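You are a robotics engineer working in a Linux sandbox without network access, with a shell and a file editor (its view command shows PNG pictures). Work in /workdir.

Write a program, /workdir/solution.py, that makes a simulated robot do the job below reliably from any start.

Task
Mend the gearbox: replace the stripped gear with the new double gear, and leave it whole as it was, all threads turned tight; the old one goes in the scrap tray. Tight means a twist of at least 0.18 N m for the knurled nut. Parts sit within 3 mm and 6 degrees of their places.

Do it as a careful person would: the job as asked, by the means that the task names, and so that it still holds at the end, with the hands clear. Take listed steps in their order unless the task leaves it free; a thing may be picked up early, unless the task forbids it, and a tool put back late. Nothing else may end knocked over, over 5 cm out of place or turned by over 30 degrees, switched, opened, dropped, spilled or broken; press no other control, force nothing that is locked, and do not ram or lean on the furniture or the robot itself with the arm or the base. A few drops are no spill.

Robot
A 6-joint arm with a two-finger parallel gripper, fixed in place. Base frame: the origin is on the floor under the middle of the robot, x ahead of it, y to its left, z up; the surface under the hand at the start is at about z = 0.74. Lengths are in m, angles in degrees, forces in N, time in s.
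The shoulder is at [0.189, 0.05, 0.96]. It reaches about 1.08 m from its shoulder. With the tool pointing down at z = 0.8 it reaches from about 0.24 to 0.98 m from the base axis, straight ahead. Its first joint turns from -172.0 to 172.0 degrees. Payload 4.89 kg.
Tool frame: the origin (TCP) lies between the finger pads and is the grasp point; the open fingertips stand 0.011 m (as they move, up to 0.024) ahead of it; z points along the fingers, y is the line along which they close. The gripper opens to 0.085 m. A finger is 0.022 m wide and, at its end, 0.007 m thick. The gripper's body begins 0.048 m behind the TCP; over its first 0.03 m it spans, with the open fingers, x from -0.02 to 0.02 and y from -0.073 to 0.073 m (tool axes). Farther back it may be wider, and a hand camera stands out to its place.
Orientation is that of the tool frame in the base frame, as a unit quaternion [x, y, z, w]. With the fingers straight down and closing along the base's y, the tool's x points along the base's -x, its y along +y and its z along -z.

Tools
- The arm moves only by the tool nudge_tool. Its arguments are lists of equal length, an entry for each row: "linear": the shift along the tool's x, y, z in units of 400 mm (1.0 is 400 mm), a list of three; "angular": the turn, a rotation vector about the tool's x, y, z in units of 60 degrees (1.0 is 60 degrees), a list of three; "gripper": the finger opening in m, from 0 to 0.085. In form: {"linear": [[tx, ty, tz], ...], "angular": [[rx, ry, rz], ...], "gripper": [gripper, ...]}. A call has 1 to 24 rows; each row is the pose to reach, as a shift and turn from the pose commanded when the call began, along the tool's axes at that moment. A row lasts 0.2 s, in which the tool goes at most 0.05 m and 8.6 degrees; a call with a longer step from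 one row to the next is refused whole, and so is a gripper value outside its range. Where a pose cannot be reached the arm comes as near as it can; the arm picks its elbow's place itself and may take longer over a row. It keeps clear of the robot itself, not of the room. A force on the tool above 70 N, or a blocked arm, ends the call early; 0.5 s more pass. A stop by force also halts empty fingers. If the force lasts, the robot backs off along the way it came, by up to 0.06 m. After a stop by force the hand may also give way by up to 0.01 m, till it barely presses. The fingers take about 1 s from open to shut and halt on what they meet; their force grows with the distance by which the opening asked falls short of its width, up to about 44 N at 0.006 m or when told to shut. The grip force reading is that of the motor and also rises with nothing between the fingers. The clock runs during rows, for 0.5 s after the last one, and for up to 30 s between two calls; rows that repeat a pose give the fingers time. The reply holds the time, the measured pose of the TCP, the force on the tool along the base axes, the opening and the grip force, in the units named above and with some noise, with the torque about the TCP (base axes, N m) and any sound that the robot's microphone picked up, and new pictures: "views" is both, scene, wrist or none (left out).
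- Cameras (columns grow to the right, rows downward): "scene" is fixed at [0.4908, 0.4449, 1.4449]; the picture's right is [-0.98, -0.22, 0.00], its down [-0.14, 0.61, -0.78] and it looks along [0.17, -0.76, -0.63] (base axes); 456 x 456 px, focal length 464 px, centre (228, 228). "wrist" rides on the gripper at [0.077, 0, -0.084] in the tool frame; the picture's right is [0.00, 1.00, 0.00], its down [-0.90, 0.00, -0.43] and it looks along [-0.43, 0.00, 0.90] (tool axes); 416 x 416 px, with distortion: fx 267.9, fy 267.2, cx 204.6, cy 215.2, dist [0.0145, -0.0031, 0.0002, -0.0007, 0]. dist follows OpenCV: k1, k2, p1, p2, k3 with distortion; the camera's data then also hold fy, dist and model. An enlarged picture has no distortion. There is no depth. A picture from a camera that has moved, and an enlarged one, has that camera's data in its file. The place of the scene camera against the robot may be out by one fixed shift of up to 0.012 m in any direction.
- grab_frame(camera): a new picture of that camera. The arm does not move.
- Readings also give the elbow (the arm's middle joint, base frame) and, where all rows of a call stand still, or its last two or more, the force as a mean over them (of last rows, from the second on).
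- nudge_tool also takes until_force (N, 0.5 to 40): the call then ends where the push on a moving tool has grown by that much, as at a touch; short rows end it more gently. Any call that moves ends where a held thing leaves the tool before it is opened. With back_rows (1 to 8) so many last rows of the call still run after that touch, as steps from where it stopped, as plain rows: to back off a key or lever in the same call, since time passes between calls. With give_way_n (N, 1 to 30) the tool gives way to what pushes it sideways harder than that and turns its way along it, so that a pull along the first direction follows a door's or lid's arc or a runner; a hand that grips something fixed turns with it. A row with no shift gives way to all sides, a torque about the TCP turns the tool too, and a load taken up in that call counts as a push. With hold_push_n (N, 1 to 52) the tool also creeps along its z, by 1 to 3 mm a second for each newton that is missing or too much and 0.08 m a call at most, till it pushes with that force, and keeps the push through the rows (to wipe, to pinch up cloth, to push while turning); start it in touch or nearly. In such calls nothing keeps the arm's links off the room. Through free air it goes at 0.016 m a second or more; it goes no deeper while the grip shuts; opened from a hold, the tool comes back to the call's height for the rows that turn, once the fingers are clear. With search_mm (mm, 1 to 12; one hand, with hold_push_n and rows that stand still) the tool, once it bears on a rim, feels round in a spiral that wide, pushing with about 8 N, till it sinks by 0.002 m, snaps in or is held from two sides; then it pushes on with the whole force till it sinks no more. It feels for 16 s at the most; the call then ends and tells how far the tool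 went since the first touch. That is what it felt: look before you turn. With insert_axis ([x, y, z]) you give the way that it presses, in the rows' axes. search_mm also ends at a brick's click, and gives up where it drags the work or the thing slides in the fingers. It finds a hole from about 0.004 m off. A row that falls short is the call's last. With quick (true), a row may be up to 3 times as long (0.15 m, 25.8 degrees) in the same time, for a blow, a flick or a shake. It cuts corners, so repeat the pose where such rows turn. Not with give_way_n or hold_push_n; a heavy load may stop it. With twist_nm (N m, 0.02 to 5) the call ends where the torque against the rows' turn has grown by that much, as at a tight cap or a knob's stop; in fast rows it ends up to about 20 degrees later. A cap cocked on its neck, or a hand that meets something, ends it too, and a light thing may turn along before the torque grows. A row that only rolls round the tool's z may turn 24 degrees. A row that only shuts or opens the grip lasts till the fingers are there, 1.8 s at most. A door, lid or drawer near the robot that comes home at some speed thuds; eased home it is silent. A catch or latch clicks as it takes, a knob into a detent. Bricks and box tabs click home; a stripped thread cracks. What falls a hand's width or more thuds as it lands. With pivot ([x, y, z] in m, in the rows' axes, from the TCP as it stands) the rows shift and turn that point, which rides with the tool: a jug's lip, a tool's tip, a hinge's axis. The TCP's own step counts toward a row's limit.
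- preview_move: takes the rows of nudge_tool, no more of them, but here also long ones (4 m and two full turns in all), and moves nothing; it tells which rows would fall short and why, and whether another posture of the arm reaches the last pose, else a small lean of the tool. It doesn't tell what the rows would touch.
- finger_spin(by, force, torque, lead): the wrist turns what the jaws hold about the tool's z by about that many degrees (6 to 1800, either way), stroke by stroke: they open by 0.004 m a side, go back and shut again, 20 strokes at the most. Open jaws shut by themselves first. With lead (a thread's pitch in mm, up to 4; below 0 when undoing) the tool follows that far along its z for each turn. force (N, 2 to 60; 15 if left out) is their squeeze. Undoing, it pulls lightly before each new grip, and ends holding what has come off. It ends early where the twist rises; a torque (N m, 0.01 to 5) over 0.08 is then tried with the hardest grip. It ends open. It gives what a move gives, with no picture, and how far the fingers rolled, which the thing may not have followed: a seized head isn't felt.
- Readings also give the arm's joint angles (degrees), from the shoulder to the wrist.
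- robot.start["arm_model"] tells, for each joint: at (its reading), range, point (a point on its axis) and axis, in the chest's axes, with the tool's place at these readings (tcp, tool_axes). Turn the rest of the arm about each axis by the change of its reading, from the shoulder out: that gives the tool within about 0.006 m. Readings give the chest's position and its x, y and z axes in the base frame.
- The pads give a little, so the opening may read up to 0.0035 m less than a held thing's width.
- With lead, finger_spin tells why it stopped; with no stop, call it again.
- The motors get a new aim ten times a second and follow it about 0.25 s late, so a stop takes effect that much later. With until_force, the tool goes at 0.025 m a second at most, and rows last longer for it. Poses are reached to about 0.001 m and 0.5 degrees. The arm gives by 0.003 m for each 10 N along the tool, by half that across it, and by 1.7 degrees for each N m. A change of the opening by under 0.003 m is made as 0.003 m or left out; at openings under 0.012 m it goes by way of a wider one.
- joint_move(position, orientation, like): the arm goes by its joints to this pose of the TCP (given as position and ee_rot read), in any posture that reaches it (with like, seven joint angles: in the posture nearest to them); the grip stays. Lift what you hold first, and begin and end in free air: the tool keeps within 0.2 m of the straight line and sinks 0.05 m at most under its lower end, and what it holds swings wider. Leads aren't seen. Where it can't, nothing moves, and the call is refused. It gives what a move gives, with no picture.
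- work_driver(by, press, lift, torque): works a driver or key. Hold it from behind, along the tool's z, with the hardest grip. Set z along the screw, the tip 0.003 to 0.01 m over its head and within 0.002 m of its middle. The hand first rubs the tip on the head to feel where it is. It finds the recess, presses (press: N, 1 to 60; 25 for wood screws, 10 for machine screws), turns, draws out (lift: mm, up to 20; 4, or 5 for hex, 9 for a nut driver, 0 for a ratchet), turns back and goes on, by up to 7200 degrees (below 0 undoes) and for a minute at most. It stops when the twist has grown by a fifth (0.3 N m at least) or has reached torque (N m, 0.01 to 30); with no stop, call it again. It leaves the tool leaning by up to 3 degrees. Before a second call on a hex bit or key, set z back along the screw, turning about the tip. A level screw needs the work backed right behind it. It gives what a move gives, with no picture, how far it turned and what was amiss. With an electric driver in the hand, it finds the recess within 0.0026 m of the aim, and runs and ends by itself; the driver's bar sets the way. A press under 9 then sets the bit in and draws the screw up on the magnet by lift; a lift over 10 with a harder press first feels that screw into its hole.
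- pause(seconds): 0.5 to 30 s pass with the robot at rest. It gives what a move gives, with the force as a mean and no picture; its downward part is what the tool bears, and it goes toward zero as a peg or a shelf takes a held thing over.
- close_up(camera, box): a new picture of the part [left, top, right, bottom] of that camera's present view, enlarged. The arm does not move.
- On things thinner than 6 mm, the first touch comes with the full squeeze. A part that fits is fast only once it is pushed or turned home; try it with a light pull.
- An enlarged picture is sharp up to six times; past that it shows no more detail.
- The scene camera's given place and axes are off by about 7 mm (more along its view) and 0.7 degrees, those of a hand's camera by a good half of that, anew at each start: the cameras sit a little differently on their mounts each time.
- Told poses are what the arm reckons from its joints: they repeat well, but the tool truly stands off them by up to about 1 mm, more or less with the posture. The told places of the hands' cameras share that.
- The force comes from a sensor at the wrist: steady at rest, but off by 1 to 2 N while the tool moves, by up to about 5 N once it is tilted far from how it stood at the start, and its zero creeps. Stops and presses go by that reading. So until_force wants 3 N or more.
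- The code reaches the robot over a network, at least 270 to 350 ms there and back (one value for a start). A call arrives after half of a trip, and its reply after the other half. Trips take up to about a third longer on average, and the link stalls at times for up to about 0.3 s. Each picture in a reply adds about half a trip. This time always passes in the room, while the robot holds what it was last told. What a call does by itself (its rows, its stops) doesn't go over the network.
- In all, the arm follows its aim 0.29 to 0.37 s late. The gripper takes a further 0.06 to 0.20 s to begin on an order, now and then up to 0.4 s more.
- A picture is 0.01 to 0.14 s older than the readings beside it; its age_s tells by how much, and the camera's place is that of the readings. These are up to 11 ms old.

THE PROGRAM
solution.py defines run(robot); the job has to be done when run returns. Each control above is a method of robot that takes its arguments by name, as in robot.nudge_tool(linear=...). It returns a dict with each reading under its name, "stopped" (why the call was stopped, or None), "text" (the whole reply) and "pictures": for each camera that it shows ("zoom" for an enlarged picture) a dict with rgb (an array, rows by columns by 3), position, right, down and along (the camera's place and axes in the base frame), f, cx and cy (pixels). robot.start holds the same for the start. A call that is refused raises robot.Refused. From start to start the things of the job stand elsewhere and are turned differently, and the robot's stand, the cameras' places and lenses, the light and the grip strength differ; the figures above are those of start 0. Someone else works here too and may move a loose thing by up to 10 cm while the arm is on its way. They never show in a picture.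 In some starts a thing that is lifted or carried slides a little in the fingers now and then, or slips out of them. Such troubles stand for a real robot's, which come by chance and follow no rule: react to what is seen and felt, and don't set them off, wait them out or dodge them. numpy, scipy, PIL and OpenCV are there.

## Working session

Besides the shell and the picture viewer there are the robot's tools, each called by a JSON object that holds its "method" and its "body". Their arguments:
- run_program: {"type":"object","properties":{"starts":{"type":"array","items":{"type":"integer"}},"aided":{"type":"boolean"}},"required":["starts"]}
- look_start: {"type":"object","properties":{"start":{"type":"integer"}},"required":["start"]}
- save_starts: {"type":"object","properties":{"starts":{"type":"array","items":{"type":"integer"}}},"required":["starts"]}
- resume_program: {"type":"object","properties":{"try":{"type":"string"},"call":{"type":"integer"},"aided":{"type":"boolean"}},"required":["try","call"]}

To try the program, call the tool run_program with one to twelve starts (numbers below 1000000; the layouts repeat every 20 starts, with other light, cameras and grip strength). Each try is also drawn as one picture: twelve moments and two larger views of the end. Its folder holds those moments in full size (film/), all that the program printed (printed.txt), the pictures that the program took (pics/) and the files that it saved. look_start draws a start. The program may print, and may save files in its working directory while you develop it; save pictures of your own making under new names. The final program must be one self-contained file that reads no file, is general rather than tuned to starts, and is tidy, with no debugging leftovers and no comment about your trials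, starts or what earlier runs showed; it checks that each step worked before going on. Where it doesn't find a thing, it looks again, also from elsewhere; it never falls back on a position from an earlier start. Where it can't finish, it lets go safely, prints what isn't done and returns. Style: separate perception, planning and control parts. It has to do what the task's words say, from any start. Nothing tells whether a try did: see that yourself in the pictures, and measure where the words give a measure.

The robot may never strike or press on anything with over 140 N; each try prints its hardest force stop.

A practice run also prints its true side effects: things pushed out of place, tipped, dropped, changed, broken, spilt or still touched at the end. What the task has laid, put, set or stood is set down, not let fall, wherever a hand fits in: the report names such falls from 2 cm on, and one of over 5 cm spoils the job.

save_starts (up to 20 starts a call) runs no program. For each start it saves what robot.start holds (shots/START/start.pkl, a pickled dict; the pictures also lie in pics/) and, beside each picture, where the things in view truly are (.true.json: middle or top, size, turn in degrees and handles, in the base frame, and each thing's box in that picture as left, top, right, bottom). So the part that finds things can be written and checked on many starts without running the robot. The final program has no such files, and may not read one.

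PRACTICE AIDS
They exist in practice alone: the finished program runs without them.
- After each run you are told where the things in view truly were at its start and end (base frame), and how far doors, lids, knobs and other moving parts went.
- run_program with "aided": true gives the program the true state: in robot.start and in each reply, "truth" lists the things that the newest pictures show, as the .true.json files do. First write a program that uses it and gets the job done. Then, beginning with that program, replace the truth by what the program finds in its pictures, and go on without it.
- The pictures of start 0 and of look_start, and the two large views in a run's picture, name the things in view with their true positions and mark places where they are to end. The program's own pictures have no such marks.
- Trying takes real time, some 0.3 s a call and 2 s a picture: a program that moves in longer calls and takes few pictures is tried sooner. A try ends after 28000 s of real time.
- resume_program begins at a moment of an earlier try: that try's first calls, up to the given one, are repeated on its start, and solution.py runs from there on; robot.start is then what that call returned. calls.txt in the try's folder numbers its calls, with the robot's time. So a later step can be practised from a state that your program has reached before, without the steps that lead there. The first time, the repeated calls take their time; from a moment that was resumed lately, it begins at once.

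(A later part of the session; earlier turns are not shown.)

```bash
cd /workdir && cat src/e_job.py
```

```text
# ======================================================================================
# The job
# ======================================================================================

TRIES = 12                  # attempts at one step
TIGHTENING_TORQUE = 0.3     # N m


class Job:
    """Works through the steps. Before each attempt at one it takes stock of where everything is,
    and a step counts as done only when that shows it."""

    def __init__(self, robot):
        reach = Reach(robot.start)
        self.refused = robot.Refused
        self.arm = Arm(robot, reach)
        self.eyes = Eyes(robot, self.arm)
        self.bench = bench = Bench()
        self.planner = Planner(bench, reach, self.eyes.camera)
        self.hold = None            # the part in the hand
        self.close_view = None      # the latest picture of the gearbox
        self.measured = self.stock_taken = False

        def off(name, part):
            return f"take off {name}", lambda: not bench.at_gearbox(part), lambda: self.take_off(part)

        def on(name, part):
            return f"fit {name}", lambda: part.seated, lambda: self.put_on(part)

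        self.steps = [
            off("the first nut", bench.nuts[0]),
            off("the second nut", bench.nuts[1]),
            off("the bridge", bench.bridge),
            off("the output gear", bench.output),
            ("put the stripped gear in the scrap tray", self.is_scrapped, self.scrap),
            on("the new gear", bench.new),
            on("the output gear", bench.output),
            on("the bridge", bench.bridge),
            on("and tighten the first nut", bench.nuts[1]),
            on("and tighten the second nut", bench.nuts[0]),
        ]

    def work(self):
        while self.steps:
            name, done, attempt = self.steps[0]
            self.persist(done, attempt)
            print(f"Done: {name}.")
            self.steps.pop(0)

    def persist(self, done, attempt):
        for tries_left in reversed(range(TRIES + 1)):
            try:
                if not self.stock_taken:
                    self.take_stock()
                if done():
                    return
                if tries_left:
                    self.stock_taken = False
                    attempt()
            except (Setback, self.refused) as setback:
                print(f"Setback: {setback}.")
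        raise Trouble("too many attempts have failed")

    def withdraw(self):
        """Sets down whatever is held, and takes the hand up and away."""
        arm = self.arm
        with contextlib.suppress(Trouble, self.refused):
            self.empty_hand()
        with contextlib.suppress(Trouble, self.refused):
            if arm.held_width:
                arm.feel(arm.aim.at_height(self.bench.board_z), 3 * MM)
                self.let_go(arm.opening)
        with contextlib.suppress(Trouble, self.refused):
            arm.move(self.planner.within_reach(arm.aim.at_height(max(arm.aim.p[2], self.bench.safe_z + 0.12))))

    # ---- getting about

    def go(self, target, opening=None):
        """Moves to a pose over everything on the board, and feels its way down to it.
        The fingers change their opening only once the hand is up."""
        arm = self.arm
        *waypoints, last = self.planner.route(arm.aim, target, self.hold)
        for pose in waypoints:
            if not pose.is_near(arm.aim, 3 * MM, 2 * DEG):
                arm.move(pose)
        arm.grip = opening or arm.grip
        arm.move(last)
        if opening:
            arm.set_fingers(opening)
        if not last.is_near(target, 0.5 * MM, 1 * DEG) and arm.feel(target, 5 * MM, 8.0):
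            arm.move(last)
            raise Setback("something is in the way")

    def look_from(self, view, points=None):
        self.go(view, FULL_OPENING)
        return self.eyes.look(points)

    # ---- finding out where things are

    def take_stock(self):
        self.empty_hand()
        if not self.measured:
            self.measure()
        self.sight_gearbox()
        bench, picture = self.bench, self.survey()
        for part in bench.parts:
            if part.pose and not part.seated and not self.is_there(part, picture):
                part.lose(part.pose.p, tumbled=False)
        for part in bench.parts:
            if part.pose is None:
                self.find(part)
        bench.fixtures = bench.fixtures or find_fixtures(picture, bench.board, bench.things())
        self.stock_taken = True

    def survey(self):
        """Looks at the whole board, for the tray and the bare places."""
        bench = self.bench
        for view in self.planner.board_views():
            picture = self.look_from(view)
            if bench.bare is None:
                board, whole = find_board(picture, bench.board_z)
                bench.place_board(board if whole else bench.board)
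            bench.bare = bench.plan.lay(picture, TEAL.mask(picture)) > 0.8
            bench.tray = find_tray(picture, bench.board, bench.tray)
            if bench.tray:
                return picture
        raise Trouble("the scrap tray is not to be seen")

    def find_board(self):
        """Finds the board with the scene camera, or else by looking round, and sets the colours by it."""
        bench, planner = self.bench, self.planner
        board, _ = find_board(self.eyes.scene(), bench.board_z)
        for azimuth in np.array([-40, -10, 20, 50, -70]) * DEG:
            target = planner.reach.base * [1, 1, 0] + 0.65 * heading(azimuth) + UP * bench.board_z
            view = None if board else planner.overview(target, azimuth + np.pi, 0.45)
            if view:
                board, _ = find_board(self.look_from(view), bench.board_z)
        for _ in range(4 if board else 0):
            bench.place_board(board)
            for view in itertools.islice(planner.board_views(), 1):
                picture = self.look_from(view)
                seen, whole = find_board(picture, bench.board_z)
                board = seen or board
                if whole:
                    bench.place_board(board)
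                    self.eyes.gains *= white_balance(picture, board)
                    return
        raise Trouble("the project board is not to be seen")

    def find_gearbox(self):
        bench = self.bench
        for view in self.planner.board_views():
            picture = self.look_from(view)
            frame = find_gearbox(picture, bench.board)
            if frame and self.measured:
                frame = level(frame.p, bench.frame.yaw + wrap(frame.yaw - bench.frame.yaw, np.pi))
            elif frame:
                frame = face_output_gear(picture, frame)
            if frame:
                return bench.place_gearbox(frame)
        raise Trouble("the gearbox is not to be seen")

    def measure(self):
        """Calibrates the hand camera on the gearbox's plate, whose height it feels by a touch on the bridge."""
        bench, arm, planner = self.bench, self.arm, self.planner
        self.find_board()
        self.find_gearbox()
        around = PLATE_SHAPE.surroundings(bench.frame, 18 * MM)
        pictures = [self.look_from(view, around) for view in planner.calibration_views()]
        if len(pictures) < 3:
            raise Trouble("the gearbox is out of reach")
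        _, frame, agreement = calibrate(pictures, bench.frame)
        if agreement < 0.6:
            raise Setback("the pictures of the gearbox do not agree")
        top = frame.apply([-35 * MM, 0, BRIDGE_SEAT[2] + BRIDGE_SHAPE.height])
        touch = backed_off(hand_pose(top, planner.working_yaw), fingertip(13 * MM))
        self.go(touch.raised(22 * MM), 13 * MM)
        met = arm.feel(touch.raised(-10 * MM), 1.5 * MM, 3.0)
        rise = arm.pose.p[2] - touch.p[2]
        arm.move(touch.raised(35 * MM))
        if not met or abs(rise) > 7 * MM:
            raise Setback("the bridge is not where it was seen")
        bench.board_z += rise
        bench.place_board(bench.board)
        self.eyes.mount, frame, _ = calibrate(pictures, frame.raised(rise))
        bench.place_gearbox(frame)
        self.sight_gearbox()
        if not frame.is_near(bench.frame, 3 * MM, 2 * DEG):
            raise Setback("the gearbox has been moved")
        self.measured = True

    def sight_gearbox(self):
        """Measures the gearbox's pose from close by; if it is not plainly there, seeks it first."""
        bench = self.bench
        for least in (0.85, GOOD_FIT):
            view = self.planner.gearbox_view()
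            if view is None:
                raise Trouble("the gearbox is out of reach")
            self.close_view = self.look_from(view, PLATE_SHAPE.surroundings(bench.frame, 12 * MM))
            frame, agreement = fit(self.close_view, PLATE_SHAPE, METAL, bench.frame, 10 * MM,
                                   hidden_by=gearbox_works(bench.frame))
            if agreement > least:
                return bench.place_gearbox(frame)
            self.find_gearbox()
        raise Setback("the gearbox could not be measured")

    def evidence(self, part, picture):
        bench = self.bench
        return evidence(picture, part.colour, bench.board, bench.things(part), bench.board_z + 12 * MM)

    def is_there(self, part, picture):
        return shows(picture, self.evidence(part, picture), part.shape, part.pose)

    def is_home(self, part):
        """Whether the picture of the gearbox shows a gear or the bridge on its seat."""
        seat = self.bench.seat(part)
        above = [solid for _, solid in self.bench.things(part) if solid[:, 2].max() > seat.p[2] + 4 * MM]
        colour = ANY_SHADE if part.colour is METAL else part.colour
        pose, agreement = fit(self.close_view, part.shape, colour, seat, 4 * MM, hidden_by=above, holes=False)
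        return agreement > (GOOD_FIT if colour is ANY_SHADE else 0.4) and apart(pose.p, seat.p) < 2.2 * MM

    def small_teeth(self):
        """The direction of a tooth of the double gear's small wheel, in the gearbox."""
        return tooth_phase(self.close_view, BRIGHT, self.bench.frame.apply(DOUBLE_SEAT + UP * DOUBLE_SHAPE.height))

    def find(self, part):
        """Looks for a part on its seat, flat on the board, and any way up anywhere."""
        bench, last = self.bench, part.last_place
        near_gearbox = last is not None and beyond(bench.frame, PLATE_SIZE, last) < 30 * MM
        if near_gearbox and part not in bench.nuts and self.is_home(part):
            return part.rest(bench.seat(part), seated=True)
        for view in self.planner.board_views():
            picture = self.look_from(view)
            signs = self.evidence(part, picture)
            if not part.tumbled:
                for pose in find_footprints(picture, part.shape, signs > 0, bench.board_z, bench.board.p, 0.36):
                    if beyond(bench.board, BOARD_SIZE, pose.p) < 0 < beyond(bench.frame, PLATE_SIZE, pose.p):
                        return part.rest(pose)
            points = bench.likely_places(picture, find_blobs(picture, signs, part.shape, bench.board_z), last)
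            for point in points[:3] + ([last * [1, 1, 0] + UP * bench.plate_z] if near_gearbox else []):
                if self.inspect(part, point):
                    return
        raise Trouble(f"the {part.name} is not to be seen")

    def inspect(self, part, point):
        """Looks at a point from several sides; tells whether that showed how the part lies there."""
        bench = self.bench
        around = stretch(circle(part.shape.radius + 25 * MM), -15 * MM, 25 * MM) + point
        pictures = [self.look_from(view, around) for view in self.planner.inspection_views(point)]
        pose = len(pictures) > 1 and locate(pictures, part.shape, part.colour, bench.board, bench.things(part), point)
        if pose:
            bench.settle(part, pose)
        return bool(pose)

    def check_grip(self):
        """Measures how the part sits in the fingers; tells whether the picture showed that well."""
        hold, tool = self.hold, self.arm.pose
        guess, shape, colour = tool * hold.pose, hold.part.shape, hold.part.colour
        if colour is METAL and beyond(self.bench.frame, PLATE_SIZE, guess.p) < 0:
            colour = ANY_SHADE
        picture = self.eyes.look(shape.surroundings(guess, 8 * MM))
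        pose = measure_held(picture, shape, colour, guess, tool.rot.apply([0, 1, 0]))
        if pose:
            hold.pose = tool.inv() * pose
        return bool(pose)

    # ---- taking hold and letting go

    def pick_up(self, part):
        """Takes a part from where it is and lifts it; a nut on a stud is unscrewed for that."""
        arm = self.arm
        tool, hold = self.aim_at(part)
        if arm.feel(tool, 3 * MM, 5.0):
            part.shunned.append(tool.yaw)
            arm.move(backed_off(tool, HOVER))
            raise Setback(f"the fingers met something at the {part.name}")
        pose, threaded = part.pose, self.bench.on_stud(part)
        part.lose(pose.p, tumbled=part.seated)
        if not (self.unscrew(hold.grip.width) if threaded else arm.close_on(hold.grip.width)):
            part.tumbled = True
            self.let_go(hold.grip.width)
            raise Setback(f"the {part.name} did not come into the grip")
        if not threaded:
            hold.pose = arm.pose.inv() * pose
            hold.pose.p[1] = hold.pose.p[1] - hold.pose.apply(UP * hold.grip.low)[1]
        self.hold = hold
        self.lift()

    def aim_at(self, part):
        """Plans a grasp and goes to just short of it; a part that lies flat is measured from there."""
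        if part.seated and part.shape is DOUBLE_SHAPE:
            part.pose = level(part.pose.p, self.small_teeth())
        hover = None
        while True:
            grasp = self.planner.grasp(part, self.arm.aim)
            if grasp is None:
                part.lose(part.pose.p, tumbled=True)
                raise Setback(f"the {part.name} lies where the hand cannot grip it")
            measured = hover is not None
            hover = backed_off(grasp[0], HOVER)
            self.go(hover, grasp[1].grip.width + JAW_ROOM)
            if measured or not self.bench.lies_flat(part):
                return grasp
            picture = self.eyes.look(part.shape.surroundings(part.pose, 20 * MM))
            pose = measure_flat(picture, part.shape, part.colour, part.pose.p)
            if pose is None:
                part.lose(part.pose.p, tumbled=self.is_there(part, picture))
                raise Setback(f"the {part.name} does not lie where it did")
            part.pose = pose

    def unscrew(self, width):
        """Undoes the nut between the fingers; tells whether it has come off and is held."""
        for _ in range(NUT_TURNS):
            self.arm.spin(-2, 1.0, width)
            if "come off" in self.arm.stopped or "nothing" in self.arm.stopped:
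                return self.arm.held_width is not None
        return False

    def lift(self):
        """Raises the held part clear of the pins, without lifting the gearbox with it."""
        arm, bench, hold = self.arm, self.bench, self.hold
        corners = hold.corners(arm.aim)
        z = arm.aim.p[2] + 25 * MM
        if beyond(bench.frame, PLATE_SIZE, corners).min() < 0:
            z = arm.aim.p[2] + bench.plate_z + STUD_TOP + 6 * MM - corners[:, 2].min()
        for _ in range(4):
            if arm.aim.p[2] > z - 1 * MM or not arm.feel(arm.aim.at_height(z), 2.5 * MM, 7.0, give_way_n=3):
                return
        hold.part.lose(corners.mean(axis=0), tumbled=True)
        self.let_go(hold.grip.width)
        raise Setback(f"the {hold.part.name} sticks")

    def let_go(self, width):
        self.hold = None
        self.arm.set_fingers(min(width + JAW_ROOM, FULL_OPENING))
        self.arm.move(backed_off(self.arm.aim, HOVER))

    def set_down(self, tool):
        """Lowers the held part till it touches, and lets go if that is at about the tool pose given."""
        arm, bench, hold = self.arm, self.bench, self.hold
        self.go(tool.raised(40 * MM))
        met = arm.feel(tool.raised(12 * MM), 4 * MM) or arm.feel(tool.raised(-9 * MM), 1.5 * MM)
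        pose = arm.pose * hold.pose
        if not met or arm.pose.p[2] - tool.p[2] > 7 * MM:
            bench.bare &= np.linalg.norm(bench.plan.points[..., :2] - pose.p[:2], axis=-1) > 30 * MM
            arm.move(tool.raised(40 * MM))
            raise Setback(f"the {hold.part.name} found no level place")
        if pose.tilt > 10 * DEG or (hold.part.tumbled and not hold.square):
            hold.part.lose(pose.p, tumbled=True)
        else:
            hold.part.rest(level(pose.p, pose.yaw))
            hold.part.pose = hold.part.pose.at_height(bench.floor(hold.part))
        self.let_go(hold.grip.width)

    def empty_hand(self):
        """Sets the held part down on bare board, or takes note that it has slipped out."""
        if self.hold and not self.arm.held_width:
            self.hold.part.lose((self.arm.pose * self.hold.pose).p, tumbled=True)
            self.hold = None
        if self.hold:
            tool = self.planner.parking(self.hold, self.arm.aim)
            if tool is None:
                raise Trouble(f"there is no free place for the {self.hold.part.name}")
            self.set_down(tool)

    # ---- taking apart

    def take_off(self, part):
        self.pick_up(part)
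        self.empty_hand()

    def scrap(self):
        self.pick_up(self.bench.old)
        if not self.hold.square:
            return self.empty_hand()
        tool = self.planner.tray_place(self.hold)
        if tool is None:
            raise Trouble("the scrap tray is out of reach")
        self.set_down(tool)

    def is_scrapped(self):
        """Whether the stripped gear is in the tray: set down there, unless it can no longer be gripped."""
        old = self.bench.old
        return self.bench.in_tray(old) and not (old.tumbled and self.planner.grasp(old, self.arm.aim))

    # ---- putting together

    def put_on(self, part):
        """Picks a part up and fits it. One that is not held squarely is set down for a new grip."""
        bench = self.bench
        mate_phase = None
        if part is bench.new:
            mate_phase = tooth_phase(self.close_view, BRASS, bench.frame.apply(PINION_TOP))
        elif part is bench.output:
            mate_phase = self.small_teeth()
        self.pick_up(part)
        if self.hold.square and self.check_grip() and self.hold.square:
            self.go(self.planner.seating(self.hold, mate_phase).raised(part.entry + 9 * MM))
            self.check_grip()
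            if self.hold.square:
                fasten = self.screw_on if part in bench.nuts else self.slide_on
                return fasten(part, self.planner.seating(self.hold, mate_phase))
        self.empty_hand()

    def slide_on(self, part, tool):
        """Lowers the held part over its pin and onto its seat."""
        arm = self.arm
        self.go(tool.raised(part.entry + 8 * MM))
        gap = np.inf
        for attempt in range(8):
            met = arm.feel(arm.aim.at_height(tool.p[2] - 4 * MM), 1.5 * MM, 7.0, give_way_n=2)
            gap, before = arm.pose.p[2] - tool.p[2], gap
            if not met or gap > part.entry + 3 * MM:
                break
            if gap < 2.5 * MM:
                if before - gap > 0.7 * MM and attempt < 7:
                    continue
                part.lose(self.bench.seat(part).p, tumbled=True)
                return self.let_go(self.hold.grip.width)
            if before - gap > 1 * MM:
                continue
            if gap > part.entry - 3 * MM or part.shape.oblong:
                arm.search()
            else:
                arm.move(arm.aim.raised(2.5 * MM))
                arm.twirl(self.bench.seat(part).p, 0.35 * BIG_PITCH, push=False)
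        self.lift()
        raise Setback(f"the {part.name} does not go down on its seat")

    def screw_on(self, nut, tool):
        """Starts the held nut on its stud; once a light pull shows that its thread has caught, turns it tight."""
        arm = self.arm
        self.go(tool.raised(nut.entry + 6 * MM))
        for attempt in range(4):
            met = arm.feel(arm.aim.at_height(tool.p[2] + nut.entry - 7 * MM), 1 * MM, 4.0, give_way_n=2)
            gap = arm.pose.p[2] - tool.p[2]
            if not met or gap > nut.entry + 4 * MM:
                break
            if gap > nut.entry or attempt % 2:
                arm.search()
            axis = (arm.pose * self.hold.pose).p
            arm.twirl(axis, -100 * DEG)
            if arm.feel(arm.aim.raised(4 * MM), 1 * MM, 3.5):
                return self.tighten(nut, axis)
            arm.twirl(axis, 100 * DEG, push=False)
        self.lift()
        raise Setback("the nut's thread does not catch")

    def tighten(self, nut, axis):
        """Runs a started nut down its thread. It is tight if it takes the torque at the thread's end."""
        arm, seat, grip = self.arm, self.bench.seat(nut), self.hold.grip
        self.hold = None
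        nut.lose(seat.p, tumbled=True)
        arm.set_fingers(grip.width + JAW_ROOM)
        turns, ending = 0.0, ""
        for _ in range(NUT_TURNS):
            tips = seat.p[2] + max(NUT_TURNS - turns, 0) * THREAD_PITCH_MM * MM + grip.tips
            arm.move(backed_off(hand_pose([*axis[:2], tips], arm.aim.yaw), fingertip(grip.width)))
            turns += arm.spin(2, TIGHTENING_TORQUE, grip.width)
            axis, ending = arm.pose.p, arm.stopped
            if "torque asked for" in ending or "nothing" in ending:
                break
        tight = "torque asked for" in ending and turns > NUT_TURNS - 1.5
        if tight:
            nut.rest(seat, seated=True)
        self.let_go(grip.width)
        if not tight:
            raise Setback("the nut did not run down its thread")


def run(robot):
    job = Job(robot)
    try:
        job.work()
    except Trouble as trouble:
        print(f"Stopped: {trouble}. Not done: " + "; ".join(name for name, _, _ in job.steps) + ".")
    finally:
        job.withdraw()
```

```bash
cd /workdir && cat dev/build.py dev/tail.py dev/torture.py dev/lg.sh dev/ed.py; ls dev runs
```

```text
"""build.py [dev] [stop=N] [resume=runs/xxx:call] [extra=file]"""
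import sys
s=''.join(open(f'/workdir/src/{n}.py').read() for n in('a_model','b_see','c_plan','d_control','e_job'))
a=dict(x.split('=') if '=' in x else (x,1) for x in sys.argv[1:])
if 'dev' in a:
    s+=open('/workdir/dev/tail.py').read()
    if 'stop' in a: s+=f"\nSTOP={a['stop']}\n"
    if 'resume' in a:
        run,i=a['resume'].split(':'); st=open(f'/workdir/{run}/state{int(i):03d}.txt').read()
        s+=f"\nRESUME={st}\nSTART0={open(f'/workdir/{run}/start0.txt').read()}\n"
    if 'extra' in a: s+=open(a['extra']).read()
open('/workdir/solution.py','w').write(s)


# ---------------- dev logging (not part of the final program)
import pickle, time as _time, os
import builtins as _b
_LOG = open('log.txt', 'w')
def print(*a):
    _b.print(*a, file=_LOG, flush=True)
    if str(a[0]).startswith(('Stopped', 'Setback', 'TORTURE')): _b.print('#%d' % _S['n'], *a)
np.set_printoptions(precision=2, suppress=True, linewidth=200)
_S = {'n': 0, 'job': None, 'fits': 0, 'locs': 0, 'T0': _time.time()}
def _show(pose, ref=Pose()):
    if pose is None: return 'None'
    q = ref.inv() * pose; z = q.rot.apply(UP); return '%s yaw %.2f tilt %.1f to %.0f' % (q.p * 1e3, q.yaw / DEG, q.tilt / DEG, np.arctan2(z[1], z[0]) / DEG)
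class _Spy:
    def __init__(s, r): s.r = r; s.start = r.start; s.Refused = r.Refused; s.last = r.start; s.seen = {}
    def __getattr__(s, name):
        def call(**k):
            _S['n'] += 1
            r = getattr(s.r, name)(**k)
            if name == 'finger_spin' and 'keys' not in _S: _S['keys'] = 1; print('    keys', {a: b for a, b in r.items() if a not in ('truth', 'text', 'pictures')})
            if 'position' in r:
                s.last = r
                o = {a: b for a, b in k.items() if a not in ('linear', 'angular', 'gripper')}
                extra = [l for l in r['text'].split('\n') if not l.startswith(('t:', 'position', 'ee_rot', 'ft_force', 'mean force', 'torque', 'opening', 'grasp_force', 'joint', 'elbow', 'chest'))]
                ex = ' | '.join(extra).replace("the force on the tool changed by as much as was asked; the commanded pose now lies on the row's line, as far along as the tool got", 'FORCE')
                P = Pose(r['position'], Rotation.from_quat(r['ee_rot']))
                print('   #%d t%.0f %s %s -> %s yaw%.1f s%.0f F%s Tz%.2f o%.1f %s' % (_S['n'], r['t'], name[:5], o or '', np.array(r['position']) * 1e3, P.yaw / DEG, slant(P) / DEG, np.array(r.get('mean force', r['ft_force'])), r['torque'][2], r['opening'] * 1e3, ex))
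            for i, t in enumerate(r.get('truth', [])):
                if any(w in t['name'] for w in ('gear', 'nut', 'bridge', 'tray')) and 'centre' in t and 'board' not in t['name'] and 'leaf' not in t['name']:
                    key = (t['name'], tuple(t['centre']), t.get('yaw'), t.get('tilt'))
                    c = np.array(t['centre']); tp = np.array(s.last.get('position', [0, 0, 0]))
                    if key not in s.seen:
                        s.seen[key] = 1
                        rel = ('rel %s' % (Pose(tp, Rotation.from_quat(s.last['ee_rot'])).inv().apply(c) * 1e3).round(0)) if np.linalg.norm(c - tp) < 0.06 else ''
                        print('      TRUE', *key, rel)
            return r
        return call
def _nm(x): return [n for n, v in globals().items() if v is x][0]
def _pk(p): return None if p is None else (p.p.tolist(), p.rot.as_quat().tolist())
def _up(p): return None if p is None else Pose(p[0], Rotation.from_quat(p[1]))
def _pic(picture): return dict(rgb=picture.rgb.clip(0, 255).astype(np.uint8), clear=picture.clear, f=picture.focal, c=picture.centre, told=(picture.told.p, picture.told.rot), cam=(picture.camera.p, picture.camera.rot))
_fit = fit
def fit(picture, shape, colour, guess, *a, **k):
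    pose, q = _fit(picture, shape, colour, guess, *a, **k)
    nm = _nm(shape); cn = _nm(colour)
    _S['fits'] += 1; j = _S['job']
    print('    fit%d #%d %s %s q%.2f %s | d %s' % (_S['fits'], _S['n'], nm, cn, q, _show(pose), (pose.p - guess.p) * 1e3))
    pickle.dump(dict(_pic(picture), shape=nm, colour=cn, guess=(guess.p, guess.rot), pose=(pose.p, pose.rot), q=q, plays=(a, k), tool=(j.arm.pose.p, j.arm.pose.rot), opening=j.arm.opening, board_z=j.bench.board_z, n=_S['n'], state=_state(j)), open('fit%03d.pkl' % _S['fits'], 'wb'))
    return pose, q
_loc = locate
def locate(pictures, shape, colour, board, things, near):
    t0 = _time.process_time(); pose = _loc(pictures, shape, colour, board, things, near); _S['locs'] += 1
    print('    loc%d #%d %s near %s -> %s mid %s (%.1f s)' % (_S['locs'], _S['n'], _nm(shape), near * 1e3, _show(pose), pose and pose.apply(UP * shape.height / 2) * 1e3, _time.process_time() - t0))
    pickle.dump(dict(pictures=[_pic(p) for p in pictures], shape=_nm(shape), colour=_nm(colour), board=_pk(board), things=[(_nm(c), s) for c, s in things], near=near, pose=_pk(pose), state=_state(_S['job'])), open('loc%03d.pkl' % _S['locs'], 'wb'))
    return pose
_cal = calibrate
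def calibrate(pictures, frame):
    m, f, q = _cal(pictures, frame); print('    calib', len(pictures), m.p * 1e3, m.rot.as_rotvec() / DEG, _show(f), 'q%.2f' % q); return m, f, q
def _state(j):
    b = j.bench
    return dict(left=len(j.steps), n=_S['n'], z=float(b.board_z), gains=j.eyes.gains.tolist(), poses=[_pk(p) for p in (b.board, b.frame, b.tray, j.eyes.mount)], fixtures=[np.round(f, 4).tolist() for f in b.fixtures],
                parts=[(p.seated, _pk(p.pose), None if p.last_place is None else np.array(p.last_place).tolist(), bool(p.tumbled)) for p in b.parts])
def _restore(j, st):
    b = j.bench; b.board_z = st['z']; board, b.frame, b.tray, j.eyes.mount = map(_up, st['poses']); b.place_board(board); j.eyes.gains = np.array(st['gains'])
    b.fixtures = [np.array(f) for f in st['fixtures']]
    for p, (s, q, last, t) in zip(b.parts, st['parts']): p.seated = s; p.pose = _up(q); p.last_place = None if last is None else np.array(last); p.tumbled = t
    j.steps = j.steps[-st['left']:]; j.measured = True; _S['n'] = st['n']
def _trace(name):
    f = getattr(Job, name)
    def g(self, *a, **k):
        if name == 'sight_gearbox' and self.measured: open('state%03d.txt' % _S['n'], 'w').write(repr(_state(self)))
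        print('  >', name, *[getattr(x, 'name', '') for x in a], *(['after', _S['n'], 'real %.0f' % (_time.time() - _S['T0'])] if name == 'sight_gearbox' else [])); r = f(self, *a, **k)
        if name == 'check_grip': print('    held', r, _show(hand_pose([0, 0, 0], 0) * self.hold.pose))
        if name in ('is_home', 'inspect'): print('    =', r)
        if name == 'aim_at': print('    grasp', _show(r[0]), 'slant %.0f' % (slant(r[0]) / DEG), 'w %.0f' % (r[1].grip.width * 1e3), _show(hand_pose([0, 0, 0], 0) * r[1].pose))
        if name == 'take_stock':
            for p in self.bench.parts:
                if not p.seated: print('    stock', p.name, _show(p.pose), 'tumbled' if p.tumbled else '')
        return r
    setattr(Job, name, g)
for _n in [n for n in vars(Job) if callable(getattr(Job, n)) and n not in ('work', 'persist', 'go', 'look_from', 'let_go', 'evidence', 'is_there', 'small_teeth', 'is_scrapped', 'empty_hand') and not n.startswith('_')]: _trace(_n)
RESUME = START0 = None
STOP = 10
_init = Job.__init__
def _new_init(self, robot):
    _S['job'] = self; _init(self, robot)
    if RESUME: _restore(self, RESUME)
    if STOP < 10: self.steps = self.steps[:STOP - 10]
Job.__init__ = _new_init
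_run = run
def run(robot):
    spy = _Spy(robot)
    if START0:
        spy.start = dict(robot.start); spy.start['arm_model'] = START0['arm_model']; spy.start['chest position'] = START0['chest position']; spy.start['chest axes'] = START0['chest axes']
        now = Pose(robot.start['position'], Rotation.from_quat(robot.start['ee_rot'])); cam = now * _up(START0['camera']); m = cam.rot.as_matrix()
        lens = dict(START0['lens'], rgb=np.zeros((416, 416, 3), np.uint8), position=cam.p, right=m[:, 0], down=m[:, 1], along=m[:, 2]); spy.start['pictures'] = {'wrist': lens, 'scene': {'rgb': np.zeros((456, 456, 3), np.uint8)}}
    else:
        d = robot.start; lens = {k: (v.tolist() if hasattr(v, 'tolist') else v) for k, v in d['pictures']['wrist'].items() if k != 'rgb'}
        open('start0.txt', 'w').write(repr(dict(arm_model=d['arm_model'], lens=lens, camera=_pk(Pose(d['position'], Rotation.from_quat(d['ee_rot'])).inv() * told_camera(d['pictures']['wrist'])), **{k: d[k] for k in ('chest position', 'chest axes')})))
    if START0: open('start0.txt', 'w').write(repr(START0))
    try: _run(spy)
    except Exception:
        import traceback; print(traceback.format_exc()); raise
    _b.print('real', round(_time.time() - _S['T0']), 'calls', _S['n'], 't', spy.last['t'])

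# practice harness: lets parts go on purpose
_T = {'left': 4, 'p': 0.11, 'rng': None}
_ga = _Spy.__getattr__
def _ga2(s, name):
    f = _ga(s, name)
    if name != 'nudge_tool': return f
    def call(**k):
        j = _S['job']
        if _T['rng'] is None: _T['rng'] = np.random.default_rng(int(s.start['pictures']['wrist']['rgb'].sum()) + _S['n'])
        rng = _T['rng']; n = len(k['linear'])
        free = not (set(k) - {'linear', 'angular', 'gripper', 'until_force', 'give_way_n'})
        if j.hold and j.arm.held_width and free and n >= 4 and _T['left'] and k['gripper'][0] == 0:
            i = int(rng.integers(1, n - 1)); dz = -k['linear'][i][2] * 0.4
            low = j.hold.corners(j.arm.aim)[:, 2].min() + dz - j.bench.board_z
            down = k['linear'][-1][2] * 0.4 > 0.005
            if low > 0.02 and rng.random() < _T['p'] * (0.3 if down else 1):
                _T['left'] -= 1; m = min(n, i + 3); w = min(j.arm.held_width + 0.007, 0.085)
                k = dict(linear=k['linear'][:m] + [k['linear'][m - 1]] * 2, angular=k['angular'][:m] + [k['angular'][m - 1]] * 2, gripper=[0.0] * i + [w] * (m + 2 - i))
                r = dict(f(**k)); r['stopped'] = 'the held thing left the tool'; j.arm.grip = w
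                print('TORTURE drop', j.hold.part.name, 'from %.0f mm' % (low * 1e3), 'rel', (j.bench.frame.inv().apply(r['position'])[:2] * 1e3).round()); return r
        return f(**k)
    return call
_Spy.__getattr__ = _ga2
#!/bin/bash
# lg.sh run from to
awk -v a=$2 -v b=$3 '/^   #[0-9]+ /{n=substr($1,2)+0} n>=a && n<=b' /workdir/runs/$1/log.txt | grep -v "stock \|PLATE_SH\|TRAY_SH\|> survey\|> sight\|> take_stock\|> pick_up\|> aim_at" | sed "s/{'until_force': \([0-9.]*\)}/u\1/; s/{'until_force': \([0-9.]*\), 'give_way_n': \([0-9]\)}/u\1g\2/; s/ nudge / /; s/ Tz[-0-9.]* / /; s/  */ /g" | cut -c1-${4:-170}
def sub(p,*pairs):
    p='/workdir/src/'+p+'.py'; s=open(p).read()
    for a,b in zip(pairs[::2],pairs[1::2]):
        assert s.count(a)==1,(p,a,s.count(a)); s=s.replace(a,b)
    open(p,'w').write(s)
dev:
base.py
build.py
cal.py
cal2.npy
col.py
ed.py
ev.py
geo.py
k.py
lg.sh
lib.py
m.png
mont.py
ov.py
scenes.png
sf.py
sim.py
sl.py
t1.py
t2.py
t3.py
t4.py
t5.py
t6.py
t7.py
tail.py
torture.py
vis.py
wb.py
wrists.png

runs:
002_start2
003_start2
004_start2
005_start2
006_start2
007_start2
008_start2
009_start0
009_start5
009_start8
010_start0
011_start0
012_start0
013_start0
014_start1
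014_start10
014_start11
014_start12
014_start2
014_start3
014_start4
014_start5
014_start6
014_start7
014_start8
014_start9
015_start13
015_start14
015_start3
015_start4
016_start0
016_start1
016_start10
016_start11
016_start15
016_start16
016_start2
016_start5
016_start6
016_start7
016_start8
016_start9
```

```bash
cd /workdir && for r in 016_start8 016_start1 016_start2 016_start6 016_start5 016_start0; do echo == $r; cat runs/$r/printed.txt | cut -c1-150 | head -40; done
```

```text
== 016_start8
#152 Setback: the new double gear does not go down on its seat.
#173 TORTURE drop new double gear from 90 mm rel [-155.   95.]
#173 Setback: the part has left the fingers.
#208 Setback: the new double gear does not go down on its seat.
#210 TORTURE drop new double gear from 90 mm rel [ -5. -86.]
#210 Setback: the part has left the fingers.
#244 Setback: the new double gear does not go down on its seat.
#273 Setback: the new double gear does not go down on its seat.
#302 Setback: the new double gear does not go down on its seat.
#304 TORTURE drop new double gear from 90 mm rel [-122.   74.]
#304 Setback: the part has left the fingers.
#329 TORTURE drop new double gear from 90 mm rel [ -3. -86.]
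#329 Setback: the part has left the fingers.
#365 Setback: the new double gear does not go down on its seat.
#394 Setback: the new double gear does not go down on its seat.
#406 Stopped: too many attempts have failed. Not done: fit the new gear; fit the output gear; fit the bridge; fit and tighten the first nut; fit and t
real 1139 calls 407 t 1394.9
== 016_start1
#35 TORTURE drop knurled nut from 90 mm rel [134.  58.]
#35 Setback: the part has left the fingers.
#224 TORTURE drop knurled nut from 90 mm rel [83.  9.]
#224 Setback: the part has left the fingers.
#253 Setback: the knurled nut found no level place.
#261 Setback: the knurled nut found no level place.
#269 Setback: the knurled nut found no level place.
#277 Setback: the knurled nut found no level place.
#281 TORTURE drop knurled nut from 90 mm rel [ 95. -87.]
#281 Setback: the part has left the fingers.
#304 TORTURE drop knurled nut from 62 mm rel [116. -77.]
#304 Setback: the part has left the fingers.
#336 Setback: the knurled nut found no level place.
#344 Setback: the knurled nut found no level place.
#352 Setback: the knurled nut found no level place.
#360 Setback: the knurled nut found no level place.
#369 Setback: the knurled nut found no level place.
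#377 Setback: the knurled nut found no level place.
#377 Stopped: too many attempts have failed. Not done: fit and tighten the second nut.
real 1256 calls 390 t 1497.2
== 016_start2
#169 TORTURE drop output gear from 60 mm rel [32.  1.]
#169 Setback: the part has left the fingers.
#205 TORTURE drop knurled nut from 90 mm rel [-77.  92.]
#205 Setback: the part has left the fingers.
#235 Setback: the knurled nut found no level place.
#243 Setback: the knurled nut found no level place.
#251 Setback: the knurled nut found no level place.
#254 TORTURE drop knurled nut from 90 mm rel [-121. -133.]
#254 Setback: the part has left the fingers.
#277 TORTURE drop knurled nut from 100 mm rel [ -64. -140.]
#277 Setback: the part has left the fingers.
#295 Setback: the knurled nut does not lie where it did.
#315 Setback: the knurled nut does not lie where it did.
#335 Setback: the knurled nut does not lie where it did.
#356 Setback: the knurled nut does not lie where it did.
#378 Setback: the knurled nut does not lie where it did.
#398 Setback: the knurled nut does not lie where it did.
#415 Stopped: too many attempts have failed. Not done: fit and tighten the first nut; fit and tighten the second nut.
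real 1065 calls 416 t 1397.5
== 016_start6
#54 TORTURE drop knurled nut from 90 mm rel [-74.  95.]
#54 Setback: the part has left the fingers.
#76 TORTURE drop bearing bridge from 92 mm rel [-13.  76.]
#76 Setback: the part has left the fingers.
#174 TORTURE drop output gear from 57 mm rel [107. -94.]
#174 Setback: the part has left the fingers.
#200 TORTURE drop output gear from 74 mm rel [107. -94.]
#200 Setback: the part has left the fingers.
#233 Setback: the output gear does not go down on its seat.
#267 Setback: the bearing bridge lies where the hand cannot grip it.
#282 Setback: the bearing bridge lies where the hand cannot grip it.
#298 Setback: the bearing bridge lies where the hand cannot grip it.
#314 Setback: the bearing bridge lies where the hand cannot grip it.
#330 Setback: the bearing bridge lies where the hand cannot grip it.
#346 Setback: the bearing bridge lies where the hand cannot grip it.
#362 Setback: the bearing bridge lies where the hand cannot grip it.
#378 Setback: the bearing bridge lies where the hand cannot grip it.
#394 Setback: the bearing bridge lies where the hand cannot grip it.
#410 Setback: the bearing bridge lies where the hand cannot grip it.
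#426 Setback: the bearing bridge lies where the hand cannot grip it.
#442 Setback: the bearing bridge lies where the hand cannot grip it.
#458 Stopped: too many attempts have failed. Not done: fit the bridge; fit and tighten the first nut; fit and tighten the second nut.
real 1093 calls 459 t 1464.0
== 016_start5
#35 TORTURE drop knurled nut from 89 mm rel [136. -10.]
#35 Setback: the part has left the fingers.
#169 Setback: the part has left the fingers.
#193 TORTURE drop output gear from 23 mm rel [103. -87.]
#193 Setback: the part has left the fingers.
#218 TORTURE drop output gear from 90 mm rel [103. -87.]
#218 Setback: the part has left the fingers.
#288 Setback: the knurled nut did not come into the grip.
#349 Setback: the knurled nut found no level place.
#357 Setback: the knurled nut found no level place.
#359 TORTURE drop knurled nut from 108 mm rel [212. -24.]
#359 Setback: the part has left the fingers.
#388 Setback: the knurled nut found no level place.
#396 Setback: the knurled nut found no level place.
#405 Setback: the knurled nut found no level place.
#414 Setback: the knurled nut found no level place.
real 1507 calls 474 t 1838.1
== 016_start0
#37 TORTURE drop knurled nut from 30 mm rel [114.  85.]
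#37 Setback: the part has left the fingers.
#135 Setback: the new double gear does not go down on its seat.
#139 TORTURE drop new double gear from 23 mm rel [ -3. -78.]
#139 Setback: the part has left the fingers.
#173 TORTURE drop new double gear from 37 mm rel [-2.  0.]
#173 Setback: the part has left the fingers.
#187 TORTURE drop output gear from 90 mm rel [104. -87.]
#187 Setback: the part has left the fingers.
real 1156 calls 308 t 1379.6
```

```bash
cd /workdir && cat dev/lib.py dev/sl.py dev/sim.py dev/t7.py
```

```text
import json,sys,time
exec(open('/workdir/src/a_model.py').read()+open('/workdir/src/b_see.py').read())
np.set_printoptions(precision=2,suppress=True,linewidth=200)
def load(path):
    d=json.load(open(path[:-4]+'.json')); d['rgb']=cv2.imread(path)[...,::-1].copy(); return d
CAM=Pose([.077,0,-.0845],Rotation.from_matrix(np.array([[0,1,0],[-.9026,0,-.4305],[-.4305,0,.9026]]).T))
def pic(path,mount=Pose(),opening=.085):
    s=load(path); tool=told_camera(s)*CAM.inv(); p=Picture(s,mount,[tool.apply(h) for h in hand_solids(opening)]); p.tool=tool; return p
def overlay(p,shape,pose,hid=(),k=2):
    im=p.rgb.copy(); im[~p.clear]=im[~p.clear]*.7+[70,0,70]; im=cv2.resize(im,None,fx=k,fy=k,interpolation=cv2.INTER_CUBIC).clip(0,255).astype(np.uint8)
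    for e,c in zip(visible_edges(p,shape,pose,hid),[(255,0,0),(255,255,0)]):
        for u in p.project(pose.apply(e[:,:3])): cv2.circle(im,tuple(np.rint((u+.5)*k-.5).astype(int)),1,c,-1)
    return im[...,::-1]
def sheet(ims,n,path='/workdir/dev/m.png',sz=None):
    ims=[cv2.resize(i,(sz,sz),interpolation=cv2.INTER_AREA) if sz else i for i in ims]
    while len(ims)%n: ims.append(np.zeros_like(ims[0]))
    cv2.imwrite(path,np.vstack([np.hstack(ims[i:i+n]) for i in range(0,len(ims),n)]))
def show(pose,ref=Pose()):
    q=ref.inv()*pose; z=q.rot.apply(UP); return '%s yaw %.2f tilt %s'%(q.p*1e3,q.yaw/DEG,z[:2]/DEG)
import pickle
def loadfit(path):
    d=pickle.load(open(path,'rb')); p=Picture.__new__(Picture); p.rgb=d['rgb'].astype(np.float32)
    p.hsv=cv2.cvtColor(cv2.GaussianBlur(p.rgb,(0,0),0.7)/255,cv2.COLOR_RGB2HSV); p.focal=d['f']; p.centre=d['c']; p.told=Pose(*d['told']); p.camera=Pose(*d['cam']); p.clear=d['clear']
    p.tool=Pose(*d['tool']); p.opening=d['opening']; p.shape=globals()[d['shape']]; p.colour=globals()[d['colour']]; p.guess=Pose(*d['guess']); p.pose=Pose(*d['pose']); p.q=d['q']; p.plays=d['plays']; p.board_z=d['board_z']; p.name=d['shape']
    return p
def mkpic(d):
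    p=Picture.__new__(Picture); p.rgb=d['rgb'].astype(np.float32)
    p.hsv=cv2.cvtColor(cv2.GaussianBlur(p.rgb,(0,0),0.7)/255,cv2.COLOR_RGB2HSV); p.focal=d['f']; p.centre=d['c']; p.told=Pose(*d['told']); p.camera=Pose(*d['cam']); p.clear=d['clear']; return p
def up(p): return None if p is None else Pose(p[0], Rotation.from_quat(p[1]))
def loadloc(path):
    d=pickle.load(open(path,'rb')); G=globals()
    return [mkpic(p) for p in d['pictures']],G[d['shape']],G[d['colour']],up(d['board']),[(G[c],s) for c,s in d['things']],d['near'],up(d['pose'])
def locims(pics,shape,colour,board,things,near,pose):
    a,b=[],[]
    for p in pics:
        im=p.rgb.clip(0,255).astype(np.uint8)[...,::-1].copy(); s=evidence(p,colour,board,things,board.p[2]+.012)
        e=np.zeros_like(im)+128; e[s>0]=255; e[s<0]=0
        if pose:
            m=p.draw([pose.apply(x) for x in shape.bulk]).astype(np.uint8)
            for i in (im,e): cv2.drawContours(i,cv2.findContours(m,cv2.RETR_LIST,cv2.CHAIN_APPROX_NONE)[0],-1,(0,0,255),1)
        a.append(im); b.append(e)
    while len(a)<4: a.append(a[0]*0); b.append(a[0]*0)
    return a,b
"""sl.py run:loc ... -> dev/m.png (pictures and evidence); 'redo' as first arg recomputes"""
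exec(open('/workdir/dev/lib.py').read())
ims=[]; redo=sys.argv[1]=='redo'
for a in sys.argv[1+redo:]:
    run,i=a.split(':'); L=loadloc(f'/workdir/runs/{run}/loc{int(i):03d}.pkl')
    pose=locate(*L[:6]) if redo else L[6]; print(a,L[5]*1e3,pose and show(pose),pose and pose.apply(UP*L[1].height/2)*1e3,pose and pose.tilt/DEG)
    x,y=locims(*L[:6],pose); ims+=x+y
sheet(ims,4 if len(ims)<=16 else 8,sz=330 if len(ims)<=16 else 200)
"""offline planner checks"""
import pickle,time,sys,json,glob
exec(''.join(open(f'/workdir/src/{n}.py').read() for n in('a_model','b_see','c_plan')))
np.set_printoptions(precision=1,suppress=True,linewidth=200)
def setup(s):
    d=pickle.load(open(f'/workdir/shots/{s}/start.pkl','rb')); reach=Reach(d); tool=Pose(d['position'],Rotation.from_quat(d['ee_rot']))
    T={}
    for f in glob.glob(f'/workdir/shots/{s}/pics/*.true.json'):
        j=json.load(open(f))
        for t in (j if isinstance(j,list) else j['things']): T[t['name']]=t
    b=Bench(); c=T['bearing bridge']['centre']; b.place_board(level([c[0]+.01,c[1],.75],np.pi/2)); b.place_gearbox(level([c[0],c[1],.785],-np.pi/2))
    t=T['scrap tray']; b.tray=level([*(t.get('top') or t['centre'])[:2],.75],t['yaw']*DEG)
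    t=T.get('double gear'); b.new.pose=level([*t['centre'][:2],.75],t['yaw']*DEG) if t else level([c[0],c[1]-.2,.75])
    b.fixtures=[stretch(rectangle(.05,.007)+[c[0]-.11,c[1]+y],.75,.76) for y in(-.042,.042)]+[stretch(circle(.003)+[c[0]+x,c[1]+y],.75,.76) for x,y in((-.09,-.16),(.02,-.18),(-.11,.13),(-.11,.18))]
    b.bare=beyond(b.board,BOARD_SIZE,b.plan.points)<0
    return b,Planner(b,reach,tool.inv()*told_camera(d['pictures']['wrist'])),tool
def sh(b,pl,t): return '%s y%.0f s%.0f tw%.0f'%((t.p-b.frame.p)*1e3,t.yaw/DEG,slant(t)/DEG,pl.reach.twist(t)/DEG)
if __name__=='__main__':
  for s in map(int,sys.argv[1:]):
    t0=time.time(); b,pl,now=setup(s); print('start',s,b.frame.p*1e3,'setup %.1f'%(time.time()-t0),len(pl.calibration_views()),len(list(pl.board_views())),len(pl.inspection_views(b.new.pose.p)),len(pl.open_hand))
    for part in [*b.nuts,b.bridge,b.output,b.old]:
        t0=time.time(); now=pl.gearbox_view(); tool,hold=pl.grasp(part,now); t1=time.time(); part.lose(None,False)
        park=pl.tray_place(hold) if part is b.old else pl.parking(hold,tool); part.rest(park*hold.pose)
        print('  off',part.name,sh(b,pl,tool),hold.square,hold.pose.p*1e3,'->',sh(b,pl,park),'%.1f %.1f'%(t1-t0,time.time()-t1))
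    for part in [b.new,b.output,b.bridge,*b.nuts[::-1]]:
        for k in range(3):
            t0=time.time(); now=pl.gearbox_view(); tool,hold=pl.grasp(part,now); t1=time.time(); part.lose(None,False)
            if hold.square: to=pl.seating(hold,0.); part.rest(b.seat(part),True)
            else: to=pl.parking(hold,tool); part.rest(to*hold.pose)
            print('  on ',part.name,sh(b,pl,tool),hold.square,hold.pose.p*1e3,'->',sh(b,pl,to),pl.reach.allows(to),'%.1f %.1f'%(t1-t0,time.time()-t1))
            if hold.square: break
exec(open('/workdir/dev/lib.py').read()); exec(open('/workdir/src/c_plan.py').read())
import glob
def bench_of(st):
    b=Bench(); b.board_z=st['z']; board,b.frame,b.tray,_=map(up,st['poses']); b.place_board(board); b.fixtures=[np.array(f) for f in st['fixtures']]
    for p,(s,q,last,t) in zip(b.parts,st['parts']): p.seated=s; p.pose=up(q)
    return b
if __name__=='__main__':
 for run in sys.argv[1:]:
  for f in sorted(glob.glob(f'/workdir/runs/{run}/fit*.pkl')):
    d=pickle.load(open(f,'rb'))
    if d['shape']!='PLATE_SHAPE' or d['state']['poses'][2] is None: continue
    p=loadfit(f); b=bench_of(d['state']); b.place_gearbox(level(p.pose.p,p.pose.yaw).at_height(b.plate_z)); out=[]
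    for part in (b.new,b.output,b.bridge):
        if b.bridge.seated and part is not b.bridge: continue
        seat=b.seat(part); above=[s for _,s in b.things(part) if s[:,2].max()>seat.p[2]+4*MM]
        colour=ANY_SHADE if part.colour is METAL else part.colour
        pose,q=fit(p,part.shape,colour,seat,4*MM,hidden_by=above,holes=False)
        out.append('%s %s q%.2f d%.1f'%(part.name[:6],'S' if part.seated else '?' if part.pose is None else '-',q,apart(pose.p,seat.p)*1e3))
    print(run,f[-7:-4],d['state']['left'],' | '.join(out))
```

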